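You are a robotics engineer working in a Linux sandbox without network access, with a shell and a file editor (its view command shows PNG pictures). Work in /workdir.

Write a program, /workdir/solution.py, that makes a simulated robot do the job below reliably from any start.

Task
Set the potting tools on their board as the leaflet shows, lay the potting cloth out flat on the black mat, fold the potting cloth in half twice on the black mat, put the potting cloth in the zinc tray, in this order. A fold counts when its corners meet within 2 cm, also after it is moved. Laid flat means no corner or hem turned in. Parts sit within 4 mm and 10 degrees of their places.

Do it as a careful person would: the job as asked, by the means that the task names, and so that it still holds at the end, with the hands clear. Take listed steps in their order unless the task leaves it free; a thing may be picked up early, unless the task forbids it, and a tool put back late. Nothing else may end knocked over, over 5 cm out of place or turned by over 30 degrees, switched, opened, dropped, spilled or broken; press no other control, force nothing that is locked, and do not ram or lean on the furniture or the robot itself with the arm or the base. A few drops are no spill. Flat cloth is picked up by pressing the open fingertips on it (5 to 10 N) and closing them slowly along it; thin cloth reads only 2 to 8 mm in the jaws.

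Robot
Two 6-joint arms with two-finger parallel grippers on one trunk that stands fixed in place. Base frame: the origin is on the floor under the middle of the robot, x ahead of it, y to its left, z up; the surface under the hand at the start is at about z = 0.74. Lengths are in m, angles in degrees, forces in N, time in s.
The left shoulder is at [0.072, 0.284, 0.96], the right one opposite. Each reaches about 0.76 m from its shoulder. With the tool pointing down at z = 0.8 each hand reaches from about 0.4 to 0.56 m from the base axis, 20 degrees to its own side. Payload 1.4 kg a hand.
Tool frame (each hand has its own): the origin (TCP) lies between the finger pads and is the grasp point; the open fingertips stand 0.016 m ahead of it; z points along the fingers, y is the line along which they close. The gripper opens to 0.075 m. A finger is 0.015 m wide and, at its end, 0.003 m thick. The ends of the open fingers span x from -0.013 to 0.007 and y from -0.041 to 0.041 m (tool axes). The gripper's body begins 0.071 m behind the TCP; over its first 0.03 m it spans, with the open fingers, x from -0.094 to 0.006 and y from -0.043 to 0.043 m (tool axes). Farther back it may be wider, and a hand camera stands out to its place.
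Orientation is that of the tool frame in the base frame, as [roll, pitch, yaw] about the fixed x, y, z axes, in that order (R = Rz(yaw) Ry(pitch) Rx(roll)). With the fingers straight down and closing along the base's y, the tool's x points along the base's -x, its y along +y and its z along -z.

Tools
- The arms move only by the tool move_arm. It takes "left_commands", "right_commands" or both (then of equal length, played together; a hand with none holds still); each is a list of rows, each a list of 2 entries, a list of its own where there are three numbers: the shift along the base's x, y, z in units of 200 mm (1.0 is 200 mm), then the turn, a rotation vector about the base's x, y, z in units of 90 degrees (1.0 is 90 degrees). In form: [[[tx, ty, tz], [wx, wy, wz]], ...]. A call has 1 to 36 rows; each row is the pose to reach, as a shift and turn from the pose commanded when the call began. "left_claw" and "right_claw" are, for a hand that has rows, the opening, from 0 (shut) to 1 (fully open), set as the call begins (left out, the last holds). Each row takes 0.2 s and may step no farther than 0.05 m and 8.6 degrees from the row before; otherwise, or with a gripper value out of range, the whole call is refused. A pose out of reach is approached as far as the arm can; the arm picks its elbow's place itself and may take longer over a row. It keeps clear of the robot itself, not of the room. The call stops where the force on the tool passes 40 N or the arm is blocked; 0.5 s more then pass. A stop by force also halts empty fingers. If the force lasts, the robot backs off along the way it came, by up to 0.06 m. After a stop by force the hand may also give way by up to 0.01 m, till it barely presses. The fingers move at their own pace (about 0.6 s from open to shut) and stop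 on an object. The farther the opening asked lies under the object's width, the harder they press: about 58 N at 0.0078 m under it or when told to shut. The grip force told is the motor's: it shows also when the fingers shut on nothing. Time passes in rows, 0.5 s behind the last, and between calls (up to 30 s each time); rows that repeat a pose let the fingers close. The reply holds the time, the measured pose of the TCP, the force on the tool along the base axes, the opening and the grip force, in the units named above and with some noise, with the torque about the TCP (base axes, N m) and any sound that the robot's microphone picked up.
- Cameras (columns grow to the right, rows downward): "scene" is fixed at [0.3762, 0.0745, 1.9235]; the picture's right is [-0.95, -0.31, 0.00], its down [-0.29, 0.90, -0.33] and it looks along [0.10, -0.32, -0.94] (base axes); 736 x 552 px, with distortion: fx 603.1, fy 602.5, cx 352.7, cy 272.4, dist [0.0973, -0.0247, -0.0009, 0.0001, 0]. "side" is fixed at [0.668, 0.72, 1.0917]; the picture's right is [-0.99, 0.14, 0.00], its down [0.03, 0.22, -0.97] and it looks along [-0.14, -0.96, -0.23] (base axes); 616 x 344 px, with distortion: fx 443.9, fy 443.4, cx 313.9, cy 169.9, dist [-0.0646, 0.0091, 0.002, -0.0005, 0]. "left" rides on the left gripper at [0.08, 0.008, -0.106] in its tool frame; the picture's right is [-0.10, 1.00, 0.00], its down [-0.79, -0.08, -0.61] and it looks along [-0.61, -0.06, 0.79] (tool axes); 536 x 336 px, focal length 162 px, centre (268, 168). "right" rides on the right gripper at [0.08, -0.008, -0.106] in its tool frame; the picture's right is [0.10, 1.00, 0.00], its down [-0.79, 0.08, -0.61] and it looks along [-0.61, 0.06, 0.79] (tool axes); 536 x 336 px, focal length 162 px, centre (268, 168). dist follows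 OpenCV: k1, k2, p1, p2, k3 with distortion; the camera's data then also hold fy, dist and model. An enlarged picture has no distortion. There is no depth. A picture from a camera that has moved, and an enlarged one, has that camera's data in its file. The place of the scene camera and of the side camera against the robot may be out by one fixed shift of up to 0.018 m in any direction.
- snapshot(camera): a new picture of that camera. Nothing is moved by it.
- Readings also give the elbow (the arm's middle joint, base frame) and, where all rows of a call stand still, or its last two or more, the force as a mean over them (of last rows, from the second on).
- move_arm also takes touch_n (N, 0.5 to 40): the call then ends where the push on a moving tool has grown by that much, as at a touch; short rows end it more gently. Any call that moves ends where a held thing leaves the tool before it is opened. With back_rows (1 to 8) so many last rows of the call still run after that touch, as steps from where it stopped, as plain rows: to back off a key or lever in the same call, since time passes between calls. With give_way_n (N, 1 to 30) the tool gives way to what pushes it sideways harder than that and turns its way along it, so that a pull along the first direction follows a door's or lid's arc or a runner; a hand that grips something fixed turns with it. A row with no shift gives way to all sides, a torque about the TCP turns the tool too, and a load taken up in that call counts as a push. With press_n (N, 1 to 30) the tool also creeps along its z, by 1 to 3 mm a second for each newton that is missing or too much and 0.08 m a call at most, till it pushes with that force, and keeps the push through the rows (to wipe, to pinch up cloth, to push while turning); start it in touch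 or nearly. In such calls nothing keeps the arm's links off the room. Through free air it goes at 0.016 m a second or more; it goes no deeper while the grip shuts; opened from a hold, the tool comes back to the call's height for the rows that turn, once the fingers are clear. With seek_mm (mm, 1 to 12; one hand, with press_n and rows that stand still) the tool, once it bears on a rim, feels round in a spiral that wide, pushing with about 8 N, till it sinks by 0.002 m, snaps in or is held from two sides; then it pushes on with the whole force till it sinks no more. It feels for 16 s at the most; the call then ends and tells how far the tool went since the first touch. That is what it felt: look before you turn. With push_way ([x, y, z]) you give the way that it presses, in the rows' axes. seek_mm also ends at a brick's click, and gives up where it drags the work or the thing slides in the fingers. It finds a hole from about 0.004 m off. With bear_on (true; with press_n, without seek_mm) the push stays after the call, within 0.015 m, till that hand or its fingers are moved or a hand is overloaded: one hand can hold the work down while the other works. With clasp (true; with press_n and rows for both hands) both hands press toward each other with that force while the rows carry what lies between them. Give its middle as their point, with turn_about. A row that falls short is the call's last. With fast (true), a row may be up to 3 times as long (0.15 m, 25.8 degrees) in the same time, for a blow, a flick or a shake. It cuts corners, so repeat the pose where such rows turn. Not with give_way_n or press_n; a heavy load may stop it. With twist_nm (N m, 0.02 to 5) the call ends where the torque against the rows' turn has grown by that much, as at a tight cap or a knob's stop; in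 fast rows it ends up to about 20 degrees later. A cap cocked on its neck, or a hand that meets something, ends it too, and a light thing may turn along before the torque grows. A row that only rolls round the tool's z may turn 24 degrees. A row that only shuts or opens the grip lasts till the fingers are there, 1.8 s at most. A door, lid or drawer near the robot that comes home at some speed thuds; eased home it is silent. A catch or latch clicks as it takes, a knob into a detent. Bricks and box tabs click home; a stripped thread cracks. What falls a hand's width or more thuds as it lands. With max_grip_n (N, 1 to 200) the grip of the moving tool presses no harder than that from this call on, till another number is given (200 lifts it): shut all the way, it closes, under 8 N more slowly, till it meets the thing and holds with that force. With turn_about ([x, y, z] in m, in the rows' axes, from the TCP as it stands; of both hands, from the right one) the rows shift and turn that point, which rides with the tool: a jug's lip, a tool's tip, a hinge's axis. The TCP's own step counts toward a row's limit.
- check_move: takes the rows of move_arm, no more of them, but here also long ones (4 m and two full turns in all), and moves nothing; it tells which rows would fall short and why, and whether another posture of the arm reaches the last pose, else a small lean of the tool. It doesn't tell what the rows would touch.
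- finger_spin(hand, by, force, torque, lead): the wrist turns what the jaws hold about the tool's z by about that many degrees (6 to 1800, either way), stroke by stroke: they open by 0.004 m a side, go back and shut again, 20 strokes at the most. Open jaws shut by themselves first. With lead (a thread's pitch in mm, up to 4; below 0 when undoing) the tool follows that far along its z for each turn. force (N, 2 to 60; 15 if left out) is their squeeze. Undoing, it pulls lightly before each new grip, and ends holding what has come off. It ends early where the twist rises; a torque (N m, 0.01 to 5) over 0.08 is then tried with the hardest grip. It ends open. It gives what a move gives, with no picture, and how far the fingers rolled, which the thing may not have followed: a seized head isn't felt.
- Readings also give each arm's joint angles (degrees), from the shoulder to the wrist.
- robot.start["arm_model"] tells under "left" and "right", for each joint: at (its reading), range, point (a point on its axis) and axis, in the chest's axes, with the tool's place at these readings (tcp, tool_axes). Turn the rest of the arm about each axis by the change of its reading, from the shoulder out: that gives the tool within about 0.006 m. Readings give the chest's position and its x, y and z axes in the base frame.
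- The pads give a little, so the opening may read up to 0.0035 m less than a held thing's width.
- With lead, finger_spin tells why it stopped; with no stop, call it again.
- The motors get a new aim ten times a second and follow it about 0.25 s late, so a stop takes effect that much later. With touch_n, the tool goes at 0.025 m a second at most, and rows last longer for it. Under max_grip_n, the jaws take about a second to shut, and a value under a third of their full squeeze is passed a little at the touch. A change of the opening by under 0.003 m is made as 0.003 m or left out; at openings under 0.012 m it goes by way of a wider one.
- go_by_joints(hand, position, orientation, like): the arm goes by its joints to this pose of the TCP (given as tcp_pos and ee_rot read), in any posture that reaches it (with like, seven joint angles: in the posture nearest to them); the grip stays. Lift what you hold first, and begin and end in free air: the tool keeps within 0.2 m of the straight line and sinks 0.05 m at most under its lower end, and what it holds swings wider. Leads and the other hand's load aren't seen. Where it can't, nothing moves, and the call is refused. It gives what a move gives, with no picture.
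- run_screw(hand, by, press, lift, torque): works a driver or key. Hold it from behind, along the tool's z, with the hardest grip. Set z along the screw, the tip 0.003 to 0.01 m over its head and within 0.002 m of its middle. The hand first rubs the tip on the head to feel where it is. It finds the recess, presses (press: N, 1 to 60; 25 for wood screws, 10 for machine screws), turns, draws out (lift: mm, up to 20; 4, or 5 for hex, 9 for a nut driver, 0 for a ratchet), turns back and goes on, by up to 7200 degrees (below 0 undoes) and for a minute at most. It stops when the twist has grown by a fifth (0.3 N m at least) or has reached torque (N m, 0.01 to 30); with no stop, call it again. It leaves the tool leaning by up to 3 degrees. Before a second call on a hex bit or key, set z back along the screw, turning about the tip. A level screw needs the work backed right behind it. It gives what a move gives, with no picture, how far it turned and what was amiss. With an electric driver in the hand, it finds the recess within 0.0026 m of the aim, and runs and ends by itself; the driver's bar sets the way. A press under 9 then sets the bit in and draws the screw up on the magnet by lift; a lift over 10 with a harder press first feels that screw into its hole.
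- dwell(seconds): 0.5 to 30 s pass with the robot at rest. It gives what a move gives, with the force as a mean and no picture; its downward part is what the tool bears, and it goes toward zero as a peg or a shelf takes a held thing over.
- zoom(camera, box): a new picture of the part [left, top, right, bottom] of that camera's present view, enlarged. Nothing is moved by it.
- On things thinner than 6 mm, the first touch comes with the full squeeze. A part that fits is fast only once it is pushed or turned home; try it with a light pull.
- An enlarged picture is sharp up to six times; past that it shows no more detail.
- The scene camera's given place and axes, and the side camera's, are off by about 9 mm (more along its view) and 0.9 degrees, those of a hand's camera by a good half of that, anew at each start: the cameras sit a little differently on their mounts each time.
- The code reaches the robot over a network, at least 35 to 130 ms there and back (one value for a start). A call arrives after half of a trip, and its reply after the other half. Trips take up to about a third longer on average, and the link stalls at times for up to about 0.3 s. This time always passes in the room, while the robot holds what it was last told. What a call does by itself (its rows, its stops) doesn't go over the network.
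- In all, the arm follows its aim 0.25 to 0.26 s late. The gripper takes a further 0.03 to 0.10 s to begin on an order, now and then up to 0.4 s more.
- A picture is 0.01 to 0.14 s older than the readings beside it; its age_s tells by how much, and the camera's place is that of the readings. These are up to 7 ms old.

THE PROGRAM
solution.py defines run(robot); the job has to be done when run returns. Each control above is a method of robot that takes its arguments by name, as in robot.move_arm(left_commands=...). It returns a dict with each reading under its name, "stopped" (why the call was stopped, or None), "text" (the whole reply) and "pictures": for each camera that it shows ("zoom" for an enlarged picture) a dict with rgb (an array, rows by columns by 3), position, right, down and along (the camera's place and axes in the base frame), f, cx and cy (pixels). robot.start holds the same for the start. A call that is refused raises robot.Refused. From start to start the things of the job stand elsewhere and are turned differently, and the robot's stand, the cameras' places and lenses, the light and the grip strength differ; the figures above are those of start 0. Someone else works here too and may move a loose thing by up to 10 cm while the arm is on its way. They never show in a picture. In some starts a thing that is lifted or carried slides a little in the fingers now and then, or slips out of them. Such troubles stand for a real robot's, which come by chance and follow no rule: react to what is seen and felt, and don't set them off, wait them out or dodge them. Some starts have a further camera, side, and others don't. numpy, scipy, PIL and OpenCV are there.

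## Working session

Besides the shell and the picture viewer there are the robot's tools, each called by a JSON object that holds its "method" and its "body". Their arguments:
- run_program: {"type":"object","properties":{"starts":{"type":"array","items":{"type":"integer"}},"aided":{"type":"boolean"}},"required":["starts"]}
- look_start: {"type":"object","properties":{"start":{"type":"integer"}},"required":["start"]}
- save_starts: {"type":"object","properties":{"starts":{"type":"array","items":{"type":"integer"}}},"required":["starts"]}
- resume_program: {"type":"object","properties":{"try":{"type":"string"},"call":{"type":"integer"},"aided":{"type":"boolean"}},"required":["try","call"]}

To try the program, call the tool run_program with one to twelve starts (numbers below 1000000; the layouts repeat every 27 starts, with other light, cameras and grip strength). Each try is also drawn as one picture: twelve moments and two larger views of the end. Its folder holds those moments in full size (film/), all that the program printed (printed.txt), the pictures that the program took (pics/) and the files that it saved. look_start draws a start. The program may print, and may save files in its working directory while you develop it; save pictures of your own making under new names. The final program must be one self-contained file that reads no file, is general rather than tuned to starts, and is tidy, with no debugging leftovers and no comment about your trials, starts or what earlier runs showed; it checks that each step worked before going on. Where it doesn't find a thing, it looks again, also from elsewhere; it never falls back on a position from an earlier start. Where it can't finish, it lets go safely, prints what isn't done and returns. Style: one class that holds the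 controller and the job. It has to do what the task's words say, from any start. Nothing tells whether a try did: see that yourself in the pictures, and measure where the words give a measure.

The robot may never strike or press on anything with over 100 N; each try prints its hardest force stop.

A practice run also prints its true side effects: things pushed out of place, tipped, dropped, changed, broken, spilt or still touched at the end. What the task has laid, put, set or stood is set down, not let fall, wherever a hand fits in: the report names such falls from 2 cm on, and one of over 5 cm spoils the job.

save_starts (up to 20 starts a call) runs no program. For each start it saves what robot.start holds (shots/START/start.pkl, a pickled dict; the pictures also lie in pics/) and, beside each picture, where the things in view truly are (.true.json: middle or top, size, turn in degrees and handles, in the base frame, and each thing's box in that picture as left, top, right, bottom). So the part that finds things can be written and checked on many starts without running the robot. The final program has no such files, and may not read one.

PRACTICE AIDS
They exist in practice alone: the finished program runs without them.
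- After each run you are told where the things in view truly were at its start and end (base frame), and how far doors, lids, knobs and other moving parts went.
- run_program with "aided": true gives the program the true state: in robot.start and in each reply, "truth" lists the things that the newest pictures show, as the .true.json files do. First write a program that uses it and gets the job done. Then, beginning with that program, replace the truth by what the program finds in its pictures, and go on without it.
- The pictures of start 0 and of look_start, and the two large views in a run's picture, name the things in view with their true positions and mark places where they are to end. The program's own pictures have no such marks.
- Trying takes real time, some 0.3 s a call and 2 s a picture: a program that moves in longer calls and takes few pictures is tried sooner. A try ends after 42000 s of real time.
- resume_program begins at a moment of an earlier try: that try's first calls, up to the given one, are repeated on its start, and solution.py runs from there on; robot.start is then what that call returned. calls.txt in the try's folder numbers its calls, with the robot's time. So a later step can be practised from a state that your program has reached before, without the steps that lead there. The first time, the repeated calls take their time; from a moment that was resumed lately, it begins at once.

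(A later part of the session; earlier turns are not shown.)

View /workdir/tmp/m.png

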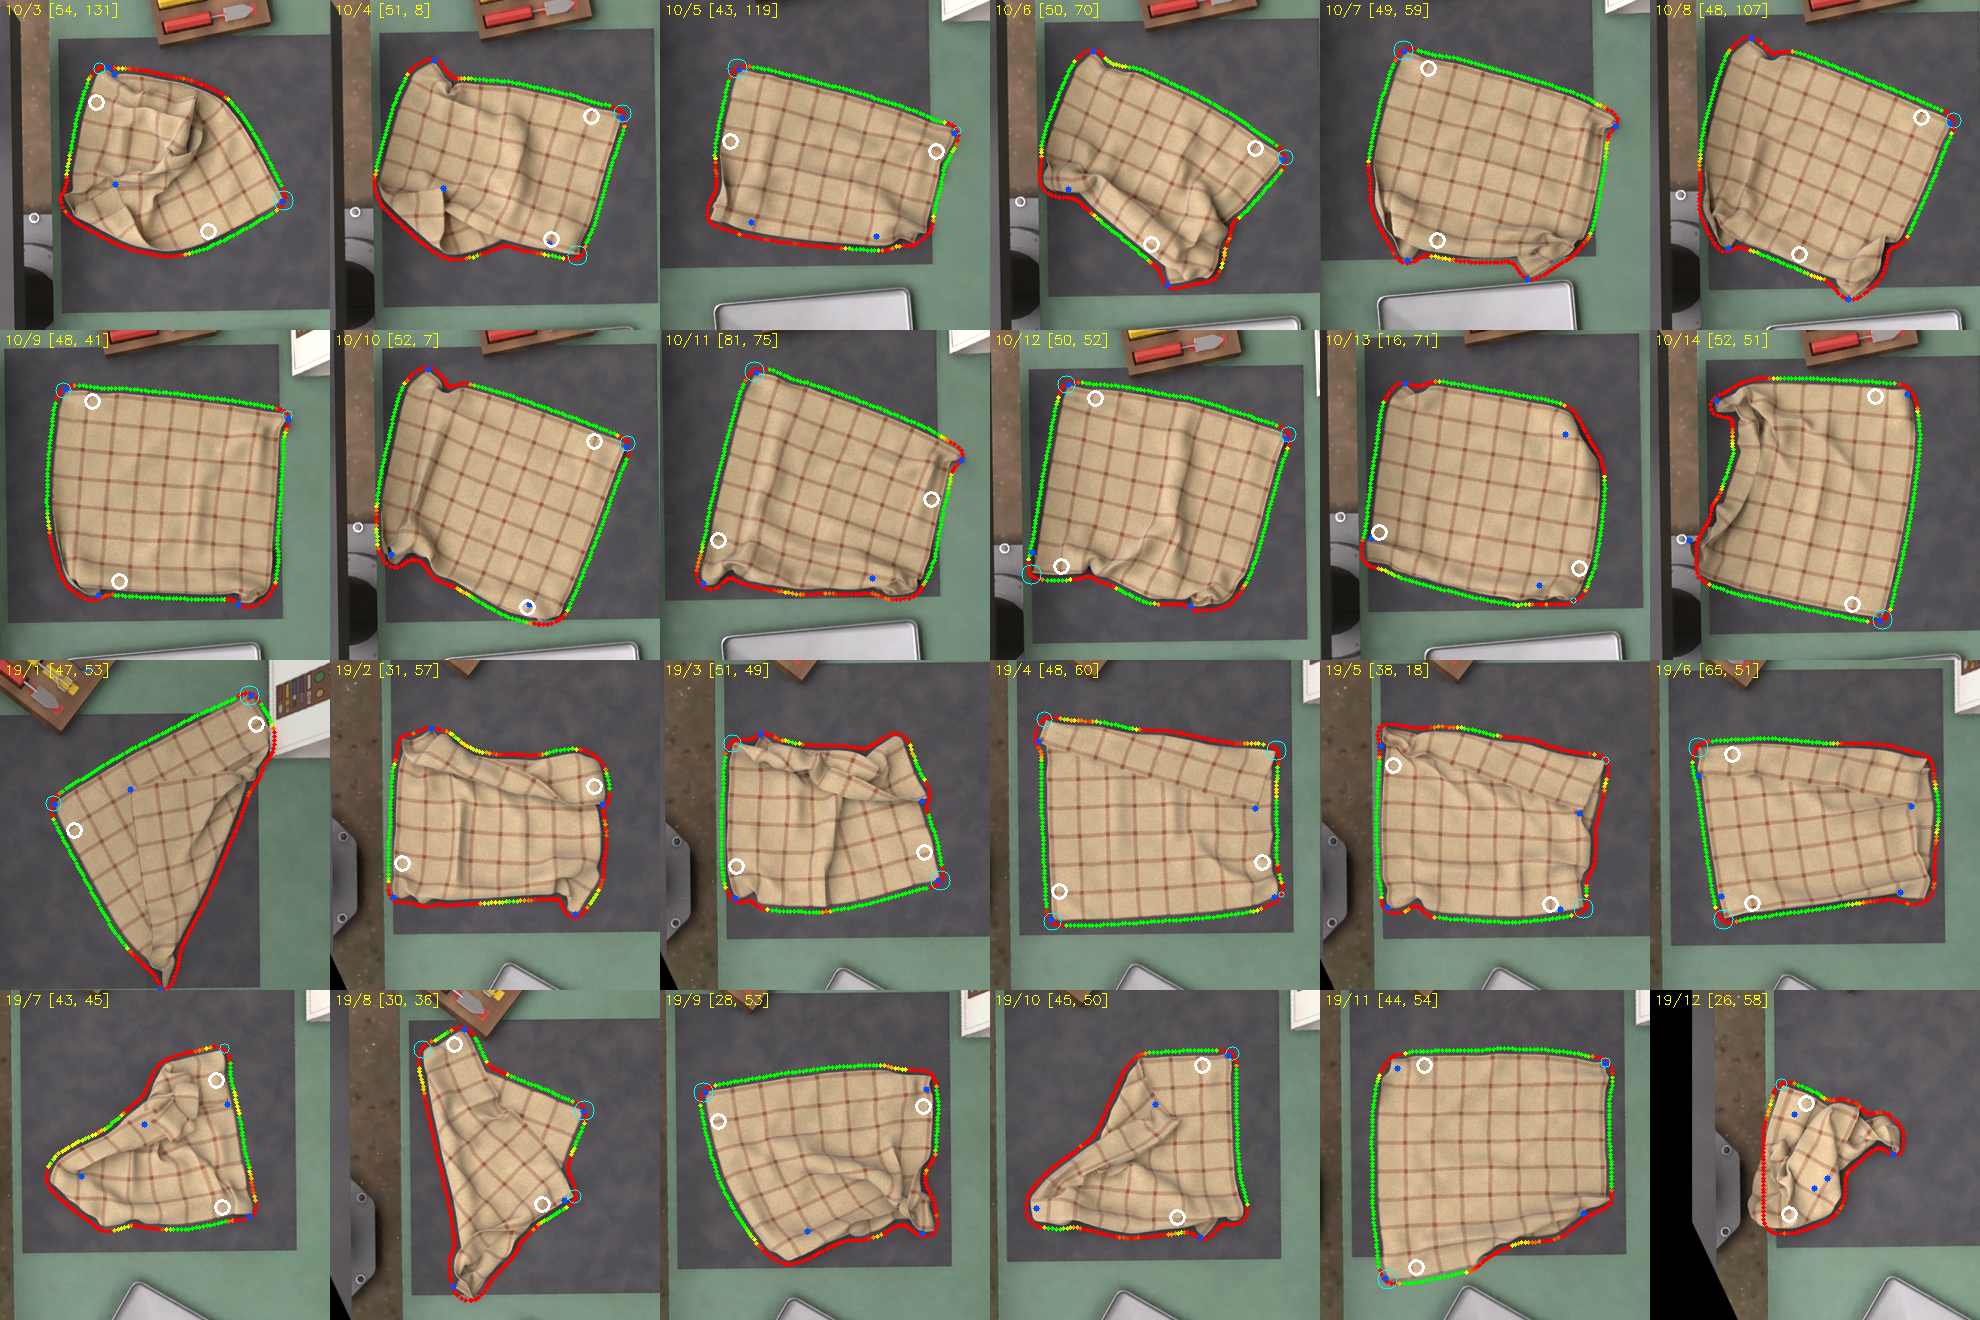

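```bash
cd /workdir && cat > /tmp/e1.py <<'E'
exec(open('ed.py').read())
f='src/e_cloth_vision.py'
sub(f,'[0.0, 0.7, 0.93], [0, 0.3, 1])','[0.0, 0.7, 0.93, 0.985], [0, 0.3, 0.7, 1])')
sub(f,'np.interp(length, [0.2, 0.32, 0.37, 0.41], [0.3, 1, 1, 0])','np.interp(length, [0.28, 0.3, 0.325, 0.37, 0.41], [0, 0.2, 1, 1, 0])')
E
python /tmp/e1.py; python t72.py "[(10,range(4,13)),(19,(5,6,10)),(25,range(0,7)),(31,range(0,5))]" | cut -c1-120
```

```text
10 4 0.6s [51, 8]    pair score 3.91 worth 1.9 1.6 opp 0.0 close 1.0 len 0.212 dir 72 cost 0.5 crowd 0.0
10 5 0.6s [56, 119]    pair score 4.28 worth 1.4 1.0 opp 0.9 close 0.3 len 0.331 dir -4 cost 3.7 crowd 0.2
10 6 0.6s [50, 70]    pair score 3.37 worth 1.8 1.1 opp 0.0 close 0.1 len 0.231 dir 42 cost 0.2 crowd 0.0
10 7 0.6s [70, 167]    pair score 3.96 worth 1.2 1.0 opp 1.0 close 0.0 len 0.338 dir -2 cost 2.9 crowd 0.3
10 8 0.7s [48, 61]    pair score 4.00 worth 1.8 1.2 opp 0.3 close 0.0 len 0.325 dir 38 cost 0.0 crowd 0.0
10 9 0.6s [53, 111]    pair score 3.97 worth 1.7 1.0 opp 0.4 close 0.1 len 0.323 dir 113 cost 0.2 crowd 0.0
10 10 0.7s [52, 7]    pair score 4.11 worth 1.8 1.2 opp 0.1 close 1.0 len 0.293 dir 67 cost 0.0 crowd 0.0
10 11 0.7s [81, 69]    pair score 4.10 worth 1.2 1.3 opp 1.0 close 0.0 len 0.330 dir -4 cost 1.8 crowd 0.1
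10 12 0.6s [50, 52]    pair score 4.52 worth 1.9 1.9 opp 0.0 close 0.9 len 0.279 dir 78 cost 0.0 crowd 0.0
19 5 0.7s [38, 18]    pair score 4.30 worth 1.3 1.9 opp 0.2 close 0.5 len 0.343 dir 138 cost 0.0 crowd 0.0
19 6 0.6s [18, 51]    pair score 4.41 worth 2.0 2.0 opp 0.0 close 1.0 len 0.217 dir 108 cost 0.0 crowd 0.0
19 10 0.5s [45, 39]    pair score 3.81 worth 1.7 1.4 opp 0.1 close 0.0 len 0.338 dir 46 cost 0.2 crowd 0.0
25 0 0.3s [21, 72]    pair score 2.22 worth 1.0 1.1 opp 0.0 close 0.5 len 0.154 dir 120 cost 0.8 crowd 0.0
25 1 0.4s [49, 23]    pair score 3.07 worth 1.9 0.8 opp 0.0 close 0.8 len 0.185 dir 68 cost 0.6 crowd 0.0
25 2 0.5s [50, 20]    pair score 3.46 worth 1.9 0.8 opp 0.0 close 0.4 len 0.313 dir 93 cost 0.0 crowd 0.0
25 3 0.6s [52, 127]    pair score 3.56 worth 1.5 1.0 opp 0.1 close 0.8 len 0.361 dir 117 cost 0.1 crowd 0.0
25 4 0.5s [74, 47]    pair score 2.61 worth 1.2 1.2 opp 0.0 close 0.4 len 0.224 dir 57 cost 2.0 crowd 0.0
25 5 0.5s [33, 90]    pair score 2.76 worth 1.2 1.1 opp 0.0 close 1.0 len 0.200 dir 73 cost 0.3 crowd 0.0
25 6 0.5s [100, 24]    pair score 3.50 worth 1.3 1.9 opp 0.0 close 0.9 len 0.183 dir 123 cost 0.8 crowd 0.0
31 0 0.3s [57, 47]    pair score -0.78 worth 0.3 -0.5 opp 0.0 close 0.1 len 0.116 dir 63 cost 2.9 crowd 0.0
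31 1 0.5s [73, 59]    pair score 3.32 worth 1.8 1.4 opp 0.0 close 0.0 len 0.209 dir 148 cost 1.5 crowd 0.0
31 2 0.5s [52, 9]    pair score 3.14 worth 1.4 1.1 opp 0.0 close 0.6 len 0.265 dir 110 cost 0.4 crowd 0.0
31 3 0.6s [46, 20]    pair score 4.10 worth 2.0 1.7 opp 0.0 close 0.9 len 0.166 dir 63 cost 1.1 crowd 0.0
31 4 0.6s [26, 39]    pair score 4.03 worth 1.3 1.1 opp 0.9 close 0.0 len 0.345 dir 11 cost 1.5 crowd 0.0
```

View /workdir/tmp/m.png

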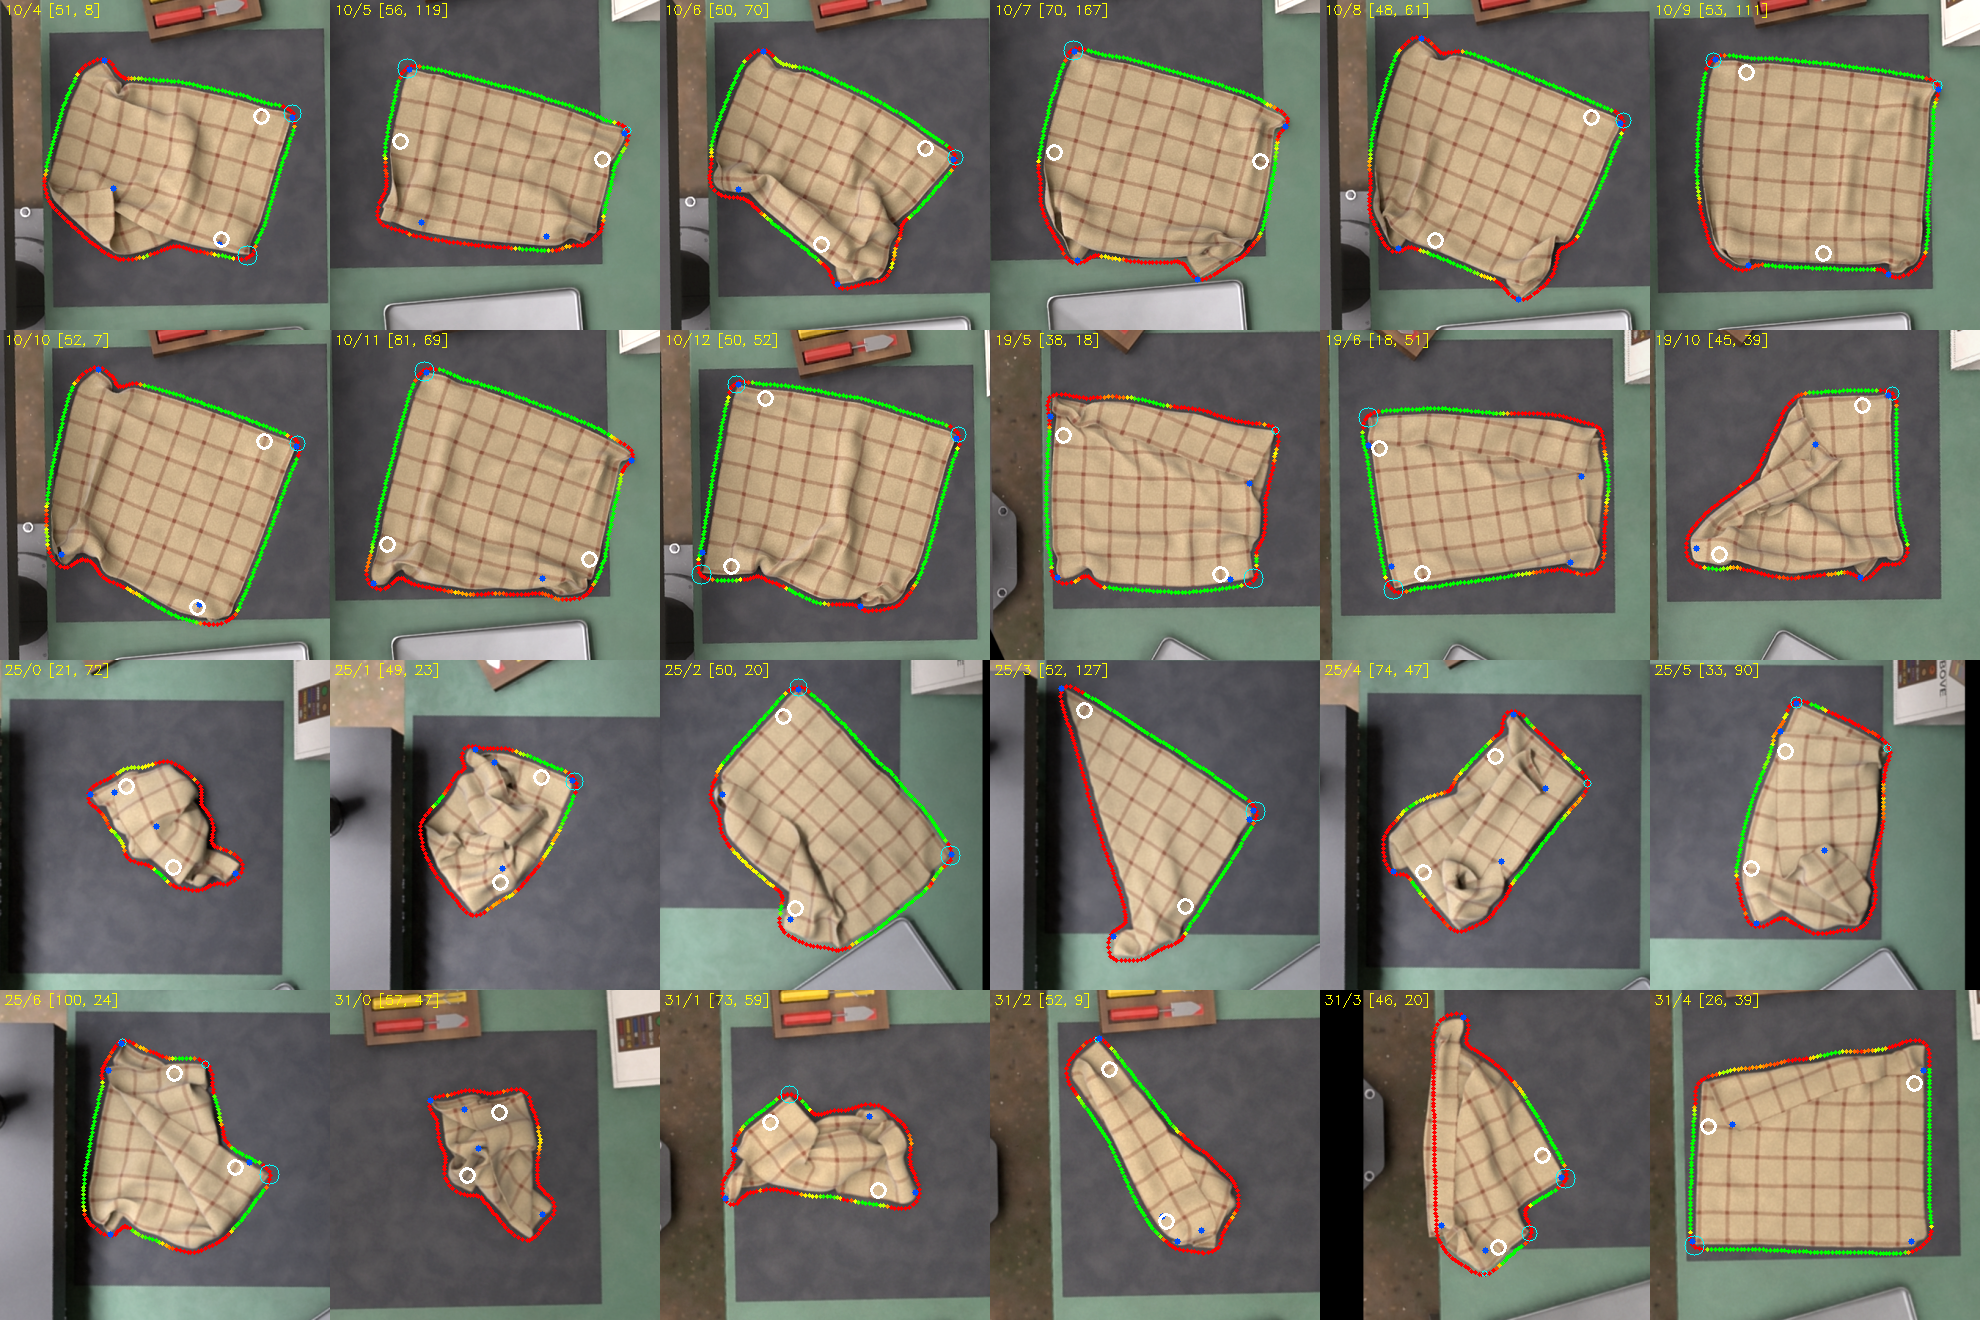

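```bash
cd /workdir && cat > t87.py <<'E'
exec(open('t70.py').read().split("if __name__")[0])
for s,k in ((31,4),(25,2),(10,4),(10,5),(10,7),(10,8),(10,9),(10,11),(10,12),(19,6)):
    j=job(sorted(glob.glob('runs/045_start%d/ck_*.pkl'%s),key=lambda f:int(f.split('_')[-1][:-4]))[0]);j.heap=[]
    V=vload(sorted(glob.glob('runs/045_start%d/v_*_round.pkl'%s))[k]);S=edge_spots(V);o,c=opposite_hems(S)
    sc=S.worth[:,None]+S.worth+o*(1.5+1.5*c);a,b=np.unravel_index(sc.argmax(),sc.shape);out=[]
    for l,r in((a,b),(b,a)):
        P={'left':l,'right':r};e=[j.pinch_options(h,S.points[P[h]],heading(S.along[P[h]]),PINCH_GAP)[1].min() for h in HANDS]
        poses,cost=j.pinch_pair({h:S.points[P[h]] for h in HANDS},{h:heading(S.along[P[h]]) for h in HANDS},PINCH_GAP,.2)
        out+=['| dir %d'%np.degrees(heading(S.points[l]-S.points[r])),np.round(e,1),'%.0f'%cost,'%.3f'%j.arms_apart({h:poses[h][None] for h in HANDS},PINCH_GAP)[0]]
    print(s,k,'%.1f'%sc.max(),S.points[a].round(2),S.points[b].round(2),*out)
E
python t87.py
```

```text
31 4 5.9 [ 0.71 -0.03] [ 0.36 -0.04] | dir 2 [115.5   0. ] 115 0.010 | dir -177 [  0.  115.5] 116 -0.005
25 2 6.2 [0.64 0.07] [0.43 0.34] | dir -51 [  0.8 119.6] 120 -0.014 | dir 128 [  0.  117.7] 118 0.091
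10 4 5.5 [0.57 0.25] [0.26 0.32] | dir -12 [  0.  117.4] 117 0.016 | dir 167 [  0.1 119.2] 119 0.042
10 5 6.2 [0.66 0.16] [0.34 0.25] | dir -15 [  0.6 115.6] 116 -0.008 | dir 164 [  0.  119.1] 119 0.076
10 7 5.3 [0.65 0.14] [0.34 0.27] | dir -22 [  0.6 116.6] 117 -0.019 | dir 157 [  0.  116.9] 117 0.095
10 8 5.7 [0.57 0.21] [0.25 0.34] | dir -21 [  0.1 118. ] 118 0.016 | dir 158 [  0.2 118.4] 119 0.053
10 9 6.1 [0.64 0.28] [0.31 0.3 ] | dir -4 [  0.4 116.4] 117 -0.006 | dir 175 [  0.  120.4] 120 0.081
10 11 5.4 [0.65 0.16] [0.35 0.3 ] | dir -26 [  0.5 117.8] 118 -0.020 | dir 153 [  0.  117.6] 118 0.087
10 12 6.5 [0.59 0.28] [0.27 0.35] | dir -12 [  0.2 118.2] 118 -0.007 | dir 167 [  0.1 120.5] 121 0.052
19 6 4.6 [0.67 0.07] [0.32 0.1 ] | dir -5 [53.3  0. ] 53 -0.039 | dir 174 [  0.  115.6] 116 0.063
```

```bash
cd /workdir && cat > /tmp/e1.py <<'E'
exec(open('ed.py').read())
f='src/e_cloth_vision.py'
between(f,'def opposite_hems','def hem_corners','''def hold_worth(spots):
    """For each two spots, what it is worth to hold both. Most if they lie on opposite hems, and a third hem runs close by between them."""
    first, count, span = np.arange(len(spots.hem))[:, None], len(spots.hem), spots.points - spots.points[:, None]
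    length, steps, flaws = np.linalg.norm(span, axis=2) + 1e-9, (first.T - first) % count, np.cumsum(np.tile(1 - spots.hem, 2))
    facing = spots.hem[:, None] * np.interp((across(spots.along)[:, None] * span).sum(2) / length, [-0.2, 0.0, 0.7, 0.93, 0.985], [0, 0.3, 0.4, 0.7, 1])
    run = SPOT_STEP * steps
    close_by = np.interp(SPOT_STEP * (flaws[first + steps] - flaws[first]), [0.1, 0.3], [1, 0]) * np.interp(run - length, [0.12, 0.26], [1, 0])
    full_width = np.interp(length, [0.28, 0.3, 0.325, 0.37, 0.41], [-0.25, 0.1, 1, 1, 0])
    return (1.5 * facing * facing.T * full_width * (1 + np.maximum(close_by, close_by.T))
            + np.interp(length, [0.1, 0.11, 0.17, 0.3, 0.38, 0.43], [-50, -0.3, 0.3, 0.75, 0.75, -0.5]))


''')
between(f,'# What two pinches are worth','HALF_SIDE, FOLD_DRAG','')
between(f,'HALF_SIDE, FOLD_DRAG','def across','''HALF_SIDE, RIDGE, EASY_REACH = CLOTH_SIDE / 2, 0.024, 0.52
TOW_GAP, TOW_HEIGHT = 0.036, 0.035
# How the fingertips lay down cloth that hangs from a crease: how far from their last place and how high they are, how far the fingers
# are tilted toward the trailing cloth, and how the crease slants. Four layers fan out as they hang; a long, slanted drag gathers them.
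FIRST_FOLD = ((0.24, 0.202, 0, 0), (0.22, 0.182, 0, 0), (0.14, 0.152, 0, 0), (0.105, 0.131, 0, 0), (0.065, 0.096, 0, 0),
              (0.02, 0.037, 0.8, 0), (0.0, 0.0095, 0.8, 0))
SECOND_FOLD = ((0.325, 0.208, 0.95, 0.24), (0.32, 0.188, 0.95, 0.24), (0.12, 0.141, 0.95, 0.24), (0.07, 0.094, 0.95, 0.17),
               (0.02, 0.035, 0.73, 0), (0.0, 0.01, 0.73, 0))


''')
f='src/q_fold.py'
between(f,'    def fold_places','    def to_tray','''    def fold_places(self, grips, run, sequel):
        """Where cloth that hangs from its crease may be laid after such a run, best first; sequel(way) rates the way that the crease comes to face."""
        ground, middles, places = self.ground_costs(), box_grid(self.mat[:2, 3], (0.14, 0.14), 0.014)[:, :2], []
        for grip, side in itertools.product(grips, (1, -1)):
            way, width = side * across(grip.u), grip.reach + HEM_INSET + 0.01
            cost = (grip.cost + sequel(way) + 8 * self.footprint_costs(ground, middles, grip.u, (width, HALF_SIDE / 2 + 0.015))
                    + 0.15 * self.footprint_costs(ground, middles - way * (run - 0.1), grip.u, (width, 0.02)) + np.linalg.norm(middles - grip.middle, axis=1))
            for h in HANDS:
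                end = middles + SIDE[h] * grip.u * grip.reach + way * (HALF_SIDE / 2 - RIDGE)
                last, first = (np.linalg.norm(p - SHOULDER[h][:2], axis=1) for p in (end, end - way * (run - 0.02)))
                cost = cost + (8 * np.maximum(last - 0.5, 0) + 8 * np.maximum(first - 0.6, 0) + 8 * np.maximum(0.26 - np.minimum(last, first), 0)
                               + 15 * np.maximum(0.06 - map_value(ground, ground.room, end), 0))
            places += [NS(cost=float(cost[k]), grip=grip, way=way, middle=middles[k]) for k in np.argsort(cost)[[0, 8, 30, 80]]]
        return sorted(places, key=lambda place: place.cost)

    def plan_folds(self, grips, route, sequel, closed=(0, 0)):
        """Ways to lift the cloth by its crease and lay it down along a route, with its closed edge the higher one; best first."""
        found, (backs, heights, tilts, slants) = [], np.array([(0, HALF_SIDE + 0.032, 0, 0), *route]).T
        for place in self.fold_places(grips, backs[1], sequel):
            grip = place.grip
            middles = np.c_[place.middle + np.outer(HALF_SIDE / 2 - RIDGE - backs, place.way), MAT_Z + heights]
            middles[0, :2] = grip.middle
            arms = grip.reach * np.c_[np.outer(np.cos(slants), grip.u), np.sin(slants) * np.sign(grip.u @ closed)]
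            turns = [turn(tilt * lift_to(across(place.way), 0.0)) for tilt in tilts]
            place.plans, effort = self.plan_routes(grip.poses, {h: middles + SIDE[h] * arms for h in HANDS},
                                                   {h: [R @ grip.poses[h][:3, :3] for R in turns] for h in HANDS}, creased=True)
            place.parts = (grip.cost, place.cost, effort)  # DEV
            place.cost += 0.2 * effort
            found += [place] if effort < 50 else []
            if len(found) == 6:
                break
        return sorted(found, key=lambda place: place.cost)

''')
sub(f,'FIRST_TILTS','FIRST_FOLD')
sub(f,'SECOND_TILTS, lambda way: -0.3 * unit(way + strip.facing) @ self.to_tray())','''SECOND_FOLD,
                               lambda way: 0.5 * way[0] - 0.3 * unit(way + strip.facing) @ self.to_tray(), strip.facing)''')
f='src/p_cloth.py'
between(f,'    def choose_grips(','    def grip_anew','''    def reach_for(self, hand, spots):
        """How hard it is for a hand to pinch each spot, and where: one that is too far off has to be stroked nearer first."""
        count, away = len(spots.hem), {h: np.linalg.norm(spots.points - SHOULDER[h][:2], axis=1) for h in HANDS}
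        efforts = [self.pinch_options(hand, spots.points[k], heading(spots.along[k]), PINCH_GAP)[1].min() for k in np.arange(1, count + 1, 3) % count]
        efforts, excess = np.repeat(efforts, 3)[:count], away[hand] - EASY_REACH
        fetched = (efforts >= 50) & (excess > 0) & (excess < 0.16) & (np.minimum(*away.values()) < 0.67)
        return (np.where(fetched, 3 + 30 * excess, efforts),
                spots.points + (fetched * excess / away[hand])[:, None] * (SHOULDER[hand][:2] - spots.points))

    def choose_grips(self, view, trailing, rng, noise, both=True):
        """The two spots of the outline that are most worth holding, each with its hand; or else one spot."""
        def grip(hand, k, T):
            return NS(spot=spots.points[k], point=places[hand][k], along=spots.along[k], hem=spots.hem[k], pose=T)

        spots, worth, places = edge_spots(view), {}, {}
        liking = ndimage.gaussian_filter1d(rng.normal(0, 5 * noise, len(spots.hem)), 7, mode="wrap")
        liking += 0 if trailing is None else np.clip(3 * (spots.points - view.middle) @ trailing, -0.25, 0.1)
        for hand in HANDS:
            efforts, places[hand] = self.reach_for(hand, spots)
            worth[hand] = spots.worth + liking - 0.15 * efforts
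        span = places["left"][:, None] - places["right"]
        score = (worth["left"][:, None] + worth["right"] + hold_worth(spots)
                 + np.interp(span[..., 1] / (np.linalg.norm(span, axis=2) + 1e-9), [-0.5, -0.3, 1.0], [-50, -0.6, 0]))
        best, near = NS(score=-1.5, grips=None), np.linalg.norm(spots.points[:, None] - spots.points, axis=2) < 0.025
        for _ in range(25 * both):
            i, k = np.unravel_index(score.argmax(), score.shape)
            if score[i, k] < best.score:
                break
            pair = {"left": i, "right": k}
            poses, cost = self.pinch_pair({h: places[h][pair[h]] for h in HANDS}, {h: heading(spots.along[pair[h]]) for h in HANDS}, PINCH_GAP, 0.2)
            rating = score[i, k] - 0.3 * crowding(self.arms_apart({h: poses[h][None] for h in HANDS}, PINCH_GAP))[0]
            if cost < 50 and rating > best.score:
                best = NS(score=rating, grips={h: grip(h, pair[h], poses[h]) for h in HANDS})
                best.text = 'score %.2f worth %.1f %.1f hold %.1f len %.3f dir %d cost %.1f fetch %s' % (score[i, k], spots.worth[i], spots.worth[k], hold_worth(spots)[i, k], norm(spots.points[i] - spots.points[k]), np.degrees(heading(span[i, k])), cost, [int(1e3 * norm(g.point - g.spot)) for g in best.grips.values()])  # DEV
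            score[np.ix_(near[i], near[k])] = -math.inf
        if best.grips:
            log('   pair', best.text)  # DEV
            return best.grips
        hand = max(HANDS, key=lambda h: worth[h].max())
        k = worth[hand].argmax()
        poses, costs = self.pinch_options(hand, places[hand][k], heading(spots.along[k]), PINCH_GAP)
        return {hand: grip(hand, k, poses[costs.argmin()])} if costs.min() < 50 else None

''')
sub(f,'''        held = {}
        for hand in sorted(grips''','''        held = {}
        for grip in grips.values():
            if norm(grip.point - grip.spot) > 0 and self.draw_cloth(grip.spot + 0.008 * across(grip.along), grip.point - grip.spot):
                self.park()
                dev_fetched(self, grips)  # DEV
        for hand in sorted(grips''')
sub(f,'def lay_options(self, hands, span, outline, drag):','def lay_options(self, hands, span, outline, drag, central=False):')
sub(f,'''        ground = self.ground_costs()

        behind''','''        ground, aim = self.ground_costs(), self.mat[:2, 3] if central else [self.mat[0, 3] - 0.02, 0.0]
        behind''')
sub(f,'+ 0.1 * np.linalg.norm(middles - self.mat[:2, 3], axis=1))','+ 0.3 * np.abs(middles - aim).sum(1))')
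sub(f,'(-0.025, 0.025), (0.0, 0.005)]','(-0.03, 0.035), (0.015, 0.028), (0.0, 0.005)]')
sub(f,'grips[h].pose[:3, :3]] * 5 for h','grips[h].pose[:3, :3]] * len(routes[h]) for h')
between(f,'        length = CLOTH_SIDE - HEM_INSET if','        log(\'   flip','''        length = float(np.interp(width, [0.2, 0.3, 0.37, 0.43], [0.39, 0.33, 0.315, 0.29]))
        outline = [(-0.045, width / 2 + 0.02), (length, min(width / 2 + 0.05, HALF_SIDE))]
        options = sorted(self.lay_options(HANDS, width, outline, 0.07, 0.32 < width < 0.38), key=lambda o: o.cost + 1.0 * (o.side * body < -0.04))
''')
sub(f,'self.lay_options(HANDS, 0.22, [(-0.01, 0.185), (0.36, 0.185)], 0.07)[0]','self.lay_options(HANDS, 0.3, [(-0.045, 0.17), (0.33, HALF_SIDE)], 0.07)[0]')
sub(f,'''                if self.draw_cloth(point, by):''','''                if (state.missing[k] < 0.008 or k == state.missing.argmin()) and self.draw_cloth(point, by):''')
s=open(f).read();i=s.index('    def lay_flat')
open(f,'w').write(s[:i]+'''    def lay_flat(self):
        """Lays the cloth out until it lies flat on the mat; gives the view of it, or None."""
        rng, trailing, stalled, widest, self.heap = np.random.default_rng(int(self.reading["clock"])), None, 0, 0.0, []
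        for _ in range(14):
            view = self.cloth_in_sight()
            if view is not None and view.share > 0.83 and squareness(view).flaw < 0.075:
                view, flat = self.smooth(view)
                if flat:
                    return view
            if view is None:
                continue
            stalled, widest = (0, view.share) if view.share > widest + 0.04 or stalled == 5 else (stalled + 1, widest)
            grips = self.choose_grips(view, trailing, rng, 0.03 + 0.07 * stalled, stalled < 5 or view.share > 0.9)
            dev_round(self, view, grips)  # DEV
            trailing = self.spread_once(view, grips) if grips else None
        return None
''')
sub('src/d_space.py',open('src/d_space.py').read()[open('src/d_space.py').read().index('\n\ndef arms_crossing'):],'')
E
python /tmp/e1.py; tail -5 src/d_space.py; cat >> exp/plib.py <<'E'
def dev_fetched(j,g):
    v=j.look_at_cloth()
    if v: log('   fetched',keepv(j,v,'round',marks=[x.point for x in g.values()]))
E
python t72.py "[(10,range(4,13)),(19,(5,6,10)),(25,range(0,7)),(31,range(0,5))]" | cut -c1-120; python t82.py | cut -c1-200
```

```text
        count = math.ceil(np.linalg.norm(corners[:, i + 1] - corners[:, i], axis=1).max() / spacing + 1e-6)
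        s = (np.arange(count) + 1) / count
        parts.append(corners[:, i, None] * (1 - s[:, None]) + corners[:, i + 1, None] * s[:, None])
        places.append(i + s)
    return np.concatenate(parts, 1), np.concatenate(places)
10 4 0.6s [48, 94]    pair score 4.84 worth 1.9 1.2 hold 3.1 len 0.325 dir 8 cost 1.0 fetch [0, 120]
10 5 0.6s [43, 128]    pair score 5.50 worth 1.4 1.9 hold 3.6 len 0.333 dir 0 cost 2.7 fetch [0, 102]
10 6 0.6s [49, 68]    pair score 5.20 worth 1.3 1.6 hold 3.4 len 0.328 dir 121 cost 0.3 fetch [0, 154]
10 7 0.7s [48, 164]    pair score 4.37 worth 1.2 2.0 hold 2.7 len 0.325 dir 0 cost 3.4 fetch [0, 115]
10 8 0.6s [49, 153]    pair score 4.91 worth 1.8 1.5 hold 3.2 len 0.342 dir 2 cost 1.1 fetch [0, 148]
10 9 0.6s [46, 184]    pair score 5.48 worth 1.5 1.8 hold 3.6 len 0.333 dir 13 cost 2.8 fetch [0, 132]
10 10 0.7s [46, 108]    pair score 4.98 worth 1.8 1.5 hold 3.2 len 0.337 dir 5 cost 0.6 fetch [0, 156]
10 11 0.7s [70, 162]    pair score 4.57 worth 1.3 1.9 hold 3.0 len 0.331 dir -2 cost 3.9 fetch [0, 148]
10 12 0.7s [49, 68]    pair score 5.73 worth 1.8 1.9 hold 3.5 len 0.334 dir 12 cost 2.0 fetch [0, 159]
19 5 0.7s [38, 18]    pair score 4.44 worth 1.3 1.9 hold 1.3 len 0.343 dir 138 cost 0.0 fetch [0, 0]
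19 6 0.7s [18, 17]    pair score 4.18 worth 2.0 1.9 hold 0.3 len 0.179 dir 98 cost 0.0 fetch [0, 0]
19 10 0.5s [45, 39]    pair score 3.91 worth 1.7 1.4 hold 1.0 len 0.338 dir 46 cost 0.2 fetch [0, 0]
25 0 0.3s [21, 72]    pair score 2.02 worth 1.0 1.1 hold 0.0 len 0.154 dir 120 cost 0.8 fetch [0, 0]
25 1 0.4s [49, 23]    pair score 2.84 worth 1.9 0.8 hold 0.2 len 0.185 dir 68 cost 0.6 fetch [0, 0]
25 2 0.5s [50, 69]    pair score 5.53 worth 1.9 1.5 hold 3.3 len 0.344 dir 101 cost 0.1 fetch [0, 159]
25 3 0.6s [52, 148]    pair score 3.84 worth 1.5 1.0 hold 1.4 len 0.347 dir 121 cost 0.1 fetch [0, 0]
25 4 0.5s [74, 62]    pair score 2.44 worth 1.2 1.0 hold 0.4 len 0.231 dir 62 cost 1.3 fetch [0, 0]
25 5 0.4s [33, 90]    pair score 2.62 worth 1.2 1.1 hold 0.3 len 0.200 dir 73 cost 0.3 fetch [0, 0]
25 6 0.5s [100, 24]    pair score 3.41 worth 1.3 1.9 hold 0.3 len 0.183 dir 123 cost 0.8 fetch [0, 0]
31 0 0.3s [5, 189]    pair score 0.20 worth 0.5 0.5 hold 0.3 len 0.182 dir 79 cost 0.1 fetch [0, 154]
31 1 0.5s [73, 59]    pair score 3.15 worth 1.8 1.4 hold 0.3 len 0.209 dir 148 cost 1.5 fetch [0, 0]
31 2 0.5s [52, 9]    pair score 3.04 worth 1.4 1.1 hold 0.6 len 0.265 dir 110 cost 0.4 fetch [0, 0]
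31 3 0.6s [46, 20]    pair score 3.86 worth 2.0 1.7 hold 0.1 len 0.166 dir 63 cost 1.1 fetch [0, 0]
31 4 0.6s [141, 56]    pair score 4.04 worth 1.0 1.9 hold 1.2 len 0.330 dir 56 cost 0.0 fetch [0, 0]
045_start10 u 48 way 138 [0.38 0.16] [0.9 0.7 8.9] [54, 54, 54, 54, 54, 48, 41, 37] [31, 31, 39, 39, 31, 20, 6, 0] roll [6, 9]
045_start18 u 45 way 135 [0.36 0.15] [ 0.9  0.6 10.9] [54, 54, 54, 54, 54, 48, 41, 38] [31, 31, 31, 31, 24, 12, -8, -8] roll [6, 15]
045_start19 u 71 way 161 [ 0.4  -0.03] [0.8 0.9 5.9] [54, 54, 54, 54, 54, 48, 41, 36] [46, 46, 46, 46, 46, 40, 34, 26] roll [6, 0]
045_start21 u 49 way 139 [0.39 0.15] [0.9 0.9 7.8] [54, 54, 54, 54, 54, 48, 41, 41] [31, 31, 31, 31, 31, 26, 13, 5] roll [0, 5]
045_start24 u 50 way 140 [0.4  0.16] [0.9 0.8 6.9] [54, 54, 54, 54, 54, 48, 41, 29] [39, 39, 39, 39, 39, 33, 21, 14] roll [5, 4]
045_start25 u 48 way 138 [0.42 0.26] [1.1 1.8 5.9] [61, 61, 61, 61, 61, 55, 49, 41] [39, 39, 39, 39, 39, 33, 26, 11] roll [0, 3]
045_start29 u 39 way 129 [0.37 0.15] [ 1.1  1.  12.7] [54, 54, 54, 54, 54, 48, 41, 41] [24, 24, 24, 24, 16, 3, -9, -9] roll [0, 22]
```

```bash
cd /workdir && cat > /tmp/t.py <<'E'
exec(open('tr.py').read())
o=[]
for i in range(27):
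    t=truth(i);t=t if isinstance(t,dict) else {x['name']:x for x in t};m=t['black mat'];o.append('%d:(%.2f,%.2f)'%(i,*m['top'][:2]))
print(*o)
E
python /tmp/t.py; grep -n "TRAY_RIM\b.*=\|TRAY_HALF.*=" src/b_vision.py | head -3
```

```text
211:TRAY_HALF, TRAY_RIM = np.array([0.16, 0.145]), 0.012Traceback (most recent call last):
  File "/tmp/t.py", line 4, in <module>
    t=truth(i);t=t if isinstance(t,dict) else {x['name']:x for x in t};m=t['black mat'];o.append('%d:(%.2f,%.2f)'%(i,*m['top'][:2]))
                                                                         ~^^^^^^^^^^^^^
KeyError: 'black mat'
```

```bash
cd /workdir && sed -i "s/m=t\['black mat'\];o.append(/m=t.get('black mat');m and o.append(/" /tmp/t.py && python /tmp/t.py
```

```text
0:(0.38,-0.31) 1:(0.44,0.10) 2:(0.39,0.15) 3:(0.39,0.15) 4:(0.54,0.10) 5:(0.39,0.05) 6:(0.38,0.31) 7:(0.49,0.15) 8:(0.38,0.24) 9:(0.49,0.15) 11:(0.44,0.10) 12:(0.44,0.10) 13:(0.44,0.00) 14:(0.49,-0.05) 15:(0.49,0.15) 16:(0.39,-0.05) 17:(0.49,-0.05) 18:(0.39,0.15) 19:(0.49,0.05) 20:(0.39,-0.05) 21:(0.44,0.20) 22:(0.49,0.05) 23:(0.44,0.10) 24:(0.39,0.15) 25:(0.39,0.25) 26:(0.49,0.00)
```

```bash
cd /workdir && cat > /tmp/e1.py <<'E'
exec(open('ed.py').read())
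f='src/p_cloth.py'
between(f,'        count, away = len(spots.hem)','    def choose_grips','''        count, ground = len(spots.hem), self.ground_costs()
        efforts = [self.pinch_options(hand, spots.points[k], heading(spots.along[k]), PINCH_GAP)[1].min() for k in np.arange(1, count + 1, 3) % count]
        efforts, handy = np.repeat(efforts, 3)[:count], ground.origin + 0.01 * np.argwhere((ground.room > 0.05) & (ground.cost < 2))
        handy = handy[np.linalg.norm(handy - SHOULDER[hand][:2], axis=1) < EASY_REACH]
        excess, nearest = cKDTree(handy).query(spots.points)
        away = np.min([np.linalg.norm(spots.points - SHOULDER[h][:2], axis=1) for h in HANDS], 0)
        fetched = (efforts >= 50) & (excess > 0.01) & (excess < 0.16) & (away < 0.67)
        return np.where(fetched, 3 + 40 * excess, efforts), np.where(fetched[:, None], handy[nearest], spots.points)

''')
sub(f,'self.draw_cloth(grip.spot + 0.008 * across(grip.along), grip.point - grip.spot)','self.draw_cloth(grip.spot + 0.008 * across(grip.along), grip.point - grip.spot, gap=0.035)')
f='src/q_fold.py'
sub(f,'- 0.3 * facing @ self.to_tray() + 5','- 0.3 * facing @ self.to_tray() + 1.5 * facing[0] ** 2\n                    + 5')
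sub(f,'def fold(self, view, places):','def fold(self, view, places, thinnest):')
sub(f,'''        if not held:
''','''        if not held or not all(thinnest < self.gap(h) < 0.009 for h in HANDS):
''')
sub(f,'''        self.follow(place.plans, 0.03, free=False)
        dev_laid(self)  # DEV
        self.release_crease(HANDS)
        return place
''','''        held = not self.follow(place.plans, 0.03, free=False) and all(map(self.holds_cloth, HANDS))
        dev_laid(self)  # DEV
        self.release_crease(HANDS)
        return place if held else None
''')
sub(f,'self.fold(view, self.first_folds(view))','self.fold(view, self.first_folds(view), 0.001)')
sub(f,'self.fold(view, self.second_folds(view, strip))','self.fold(view, self.second_folds(view, strip), 0.00295)')
E
python /tmp/e1.py; cat > exp/p3.py <<'E'
def run(robot):
    j=PottingJob(Counted(robot));j.keep=0;j.robot._cap[0]=1000
    guarded(body,j);times(j)
def body(j):
    j.take_bearings();j.clear_board();j.clear_tray();checkpoint(j,'begin');times(j)
    closed=j.fold_once()
    if closed is None: return
    j.robot._cap[0]=j.reading['clock']+450
    creases=j.fold_again(closed)
    if creases is not None: log('STOWED',j.stow_cloth(creases))
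E
sed -i "s/'dev_pinch')/'dev_pinch','dev_fetched')/" t84.py; sed -i "s#(17,'runs/045_start10/v_001_round.pkl')#(21,'runs/045_start10/v_005_round.pkl')#" t84.py; python t84.py 2>&1 | cut -c1-150 | tail -32; python t53.py 2>&1 | tail -8 | cut -c1-150
```

```text
   pair score 1.53 worth 0.4 1.1 hold 0.1 len 0.152 dir 128 cost 0.5 fetch [0, 0]
21 ['left', 'right']
   moved right scene [ 1. -1.] hem 0.8 worth 1.1 cost 0.3
   pinch right lean 20 0.002 [[0, 0, 1], [-16, -17, -34], [-16, -17, -34]]
   moved left scene [0. 0.] hem 0.0 worth 0.4 cost 0.3
   pinch left lean 20 0.002 [[0, 0, 1], [-12, 10, -15], [-12, 10, -15]]
   stretch 0.200 -> 0.260 0.230 0.002 0.002
   flip -0.016 -1
   lay way 160 cost 0.23 15.2 drag 0.07 len 0.38 [array([0.3224, 0.3351]), array([0.2499, 0.1359])]
[ 0.9397 -0.342 ] 53.0
   pair score 7.30 worth 1.9 1.8 hold 3.6 len 0.337 dir 113 cost 0.0 fetch [0, 0]
24 ['left', 'right']
   moved left scene [-3. -1.] hem 1.0 worth 1.9 cost 0.0
   pinch left lean 0 0.002 [[0, 0, 1], [-9, -1, -9], [-9, -1, -9]]
   moved right scene [0. 0.] hem 1.0 worth 1.9 cost 0.0
   pinch right lean 0 0.002 [[0, 0, 1], [-15, -4, -22], [-15, -4, -22]]
   stretch 0.261 -> 0.291 0.245 0.002 0.002
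   flip -0.111 -1
   lay way 180 cost 0.14 14.8 drag 0.07 len 0.38 [array([0.2265, 0.1891]), array([ 0.2265, -0.0291])]
[ 1. -0.] 52.8
   pair score 5.43 worth 1.5 2.0 hold 3.6 len 0.330 dir 0 cost 2.8 fetch [0, 100]
21 ['left', 'right']
   stroke left [-52. -86.   0.] 0 [[0, 0, 1], [-3, 0, -5], [-3, 0, -5]]
   moved left scene [1. 2.] hem 1.0 worth 1.5 cost 0.8
   pinch left lean 36 0.002 [[0, 0, 1], [-31, 8, -46], [-31, 8, -46]]
   moved right scene [36.  3.] hem 1.0 worth 1.0 cost 2.4
   pinch right lean 20 0.002 [[0, 0, 1], [-18, -16, -36], [-18, -16, -36]]
   stretch 0.253 -> 0.283 0.242 0.002 0.002
   flip -0.02 -1
   lay way 160 cost 0.21 21.6 drag 0.07 len 0.38 [array([0.3245, 0.3468]), array([0.2504, 0.1432])]
[ 0.9397 -0.342 ] 79.60000000000001
```

```bash
cd /workdir && cat > /tmp/e1.py <<'E'
exec(open('ed.py').read())
f='src/p_cloth.py'
sub(f,'handy = handy[np.linalg.norm(handy - SHOULDER[hand][:2], axis=1) < EASY_REACH]','handy = np.vstack([handy[np.linalg.norm(handy - SHOULDER[hand][:2], axis=1) < EASY_REACH], SHOULDER[hand][:2]])')
sub(f,'return NS(point=spots.points[k], along','return NS(spot=grip.spot, point=spots.points[k], along')
sub(f,'held["left"].point - held["right"].point, (held["left"].point + held["right"].point) / 2','held["left"].spot - held["right"].spot, (held["left"].spot + held["right"].spot) / 2')
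E
python /tmp/e1.py; python t84.py 2>&1 | grep -c lay; cat t53.py | cut -c1-200; ./mk.sh clib ilib plib p3; python names.py solution.py | head
```

```text
3
# mock smoke test of the fold stages with a rigid strip model
exec(open('mock.py').read());import traceback,pickle
for n in ('dev_smooth','dev_round','dev_near','dev_ridge','dev_stage','dev_strip','dev_packet','dev_tray'): globals()[n]=lambda *a:0
def dev_place(j,p):
    log('   fold: grip %d mid %s way %d %s'%(np.degrees(heading(p.grip.u)),p.middle-j.mat[:2,3],np.degrees(heading(p.way)),np.round(p.parts,1)))
    j.next=rc(p.middle,p.way,(.094,p.grip.reach+.014))
def dev_laid(j): j.C=j.next;j.next=j.C+j.tray[:2,3]-j.C.mean(0)+.03
R=pickle.load(open("tmp/rooms.pkl","rb"))
def rc(mid,u,half): return np.array([mid+a*half[0]*u+b*half[1]*across(u) for a,b in((1,1),(-1,1),(-1,-1),(1,-1))])
def see(j):
    G=plan_points(j.C.mean(0),.3);m=cv2.fillPoly(np.zeros(G.shape[:2],np.uint8),[np.round((j.C-G[0,0])*1e3).astype(np.int32)],1)>0
    t=np.zeros(m.shape+(3,),np.float32);t[m]=(.2,-.2,5);return cloth_view(G[0,0],t,np.zeros(m.shape,bool))
def log(*a):
    if not str(a[0]).startswith(('   pinch','   tow grip')): print(*[str(x)[:130] for x in a])
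for i in map(int,sys.argv[1:]):
    j,_=mock_job(i);vars(j).update(R[i]);j.park();j.cloth_shift=lambda *a:np.zeros(2);j.robot.check_move=lambda **k:{'text':''};print('LAYOUT',i)
    j.look_at_cloth=lambda *a:see(j);j.track_furniture=lambda *a:0;j.picture=lambda *a:0;j.robot.n=0;j.clear_tray=lambda:0
    def stroke(hand,T,by,gap,swing=0):
        p=apply(T,FINGERTIP)[:2];j.C=p+by+(j.C-p)@turn(swing*UP)[:2,:2].T;print('   stroke',hand,np.round(by*1e3),round(np.degrees(swing)))
    j.stroke=stroke
    j.C=j.best_square(apply(j.table_frame(),box_corners([0,0,0],[.188,.188,0])[[0,2,6,4]][::-1])[:,:2])
    print(j.put_cloth_away())
unknown self: set() unused methods: {'perform', '__init__'}
```

```bash
cd /workdir && grep -n "0.002\|\.002" mock.py | head -3 | cut -c1-160; sed -i 's/\b0\?\.002\b/.0035/' mock.py; sed -i "s/self.cloth_shift\b/self.cloth_shift/" t53.py; timeout 550 python t53.py 0 6 8 25 4 17 2>&1 | grep -v stroke | cut -c1-130
```

```text
22:        s.start=start(i);s.cmd={h:read_pose(s.start,h) for h in HANDS};s.gap={h:.075 for h in HANDS};s.clock=0;s.tex=None;s.width=.002;s.maxspan=9;s.calls=0;
LAYOUT 0
   fold: grip 135 mid [0.014 0.028] way 45 [1.3 1.6 6.6]
   fold: grip 92 mid [-0.028  0.056] way -177 [1.  2.3 6.8]
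   fold: grip 92 mid [-0.028  0.056] way -177 [1.  2.3 6.8]
   fold: grip 92 mid [-0.028  0.056] way -177 [1.  2.3 6.8]
   pair score 1.37 worth 0.4 0.4 hold 0.8 len 0.309 dir 155 cost 0.3 fetch [0, 0]
   moved left scene [0. 0.] hem 0.0 worth 0.4 cost 0.3
Traceback (most recent call last):
  File "/workdir/t53.py", line 22, in <module>
    print(j.put_cloth_away())
          ~~~~~~~~~~~~~~~~^^
  File "/workdir/tmp/_all.py", line 3022, in put_cloth_away
    closed = self.fold_once()
  File "/workdir/tmp/_all.py", line 2888, in fold_once
    view = self.lay_flat()
  File "/workdir/tmp/_all.py", line 2739, in lay_flat
    trailing = self.spread_once(view, grips) if grips else None
               ~~~~~~~~~~~~~~~~^^^^^^^^^^^^^
  File "/workdir/tmp/_all.py", line 2642, in spread_once
    grip = self.take_edge(hand, grips[hand])
  File "/workdir/tmp/_all.py", line 2580, in take_edge
    dev_pinch(self, hand, T)  # DEV
    ^^^^^^^^^
NameError: name 'dev_pinch' is not defined. Did you mean: 'dev_place'?
```

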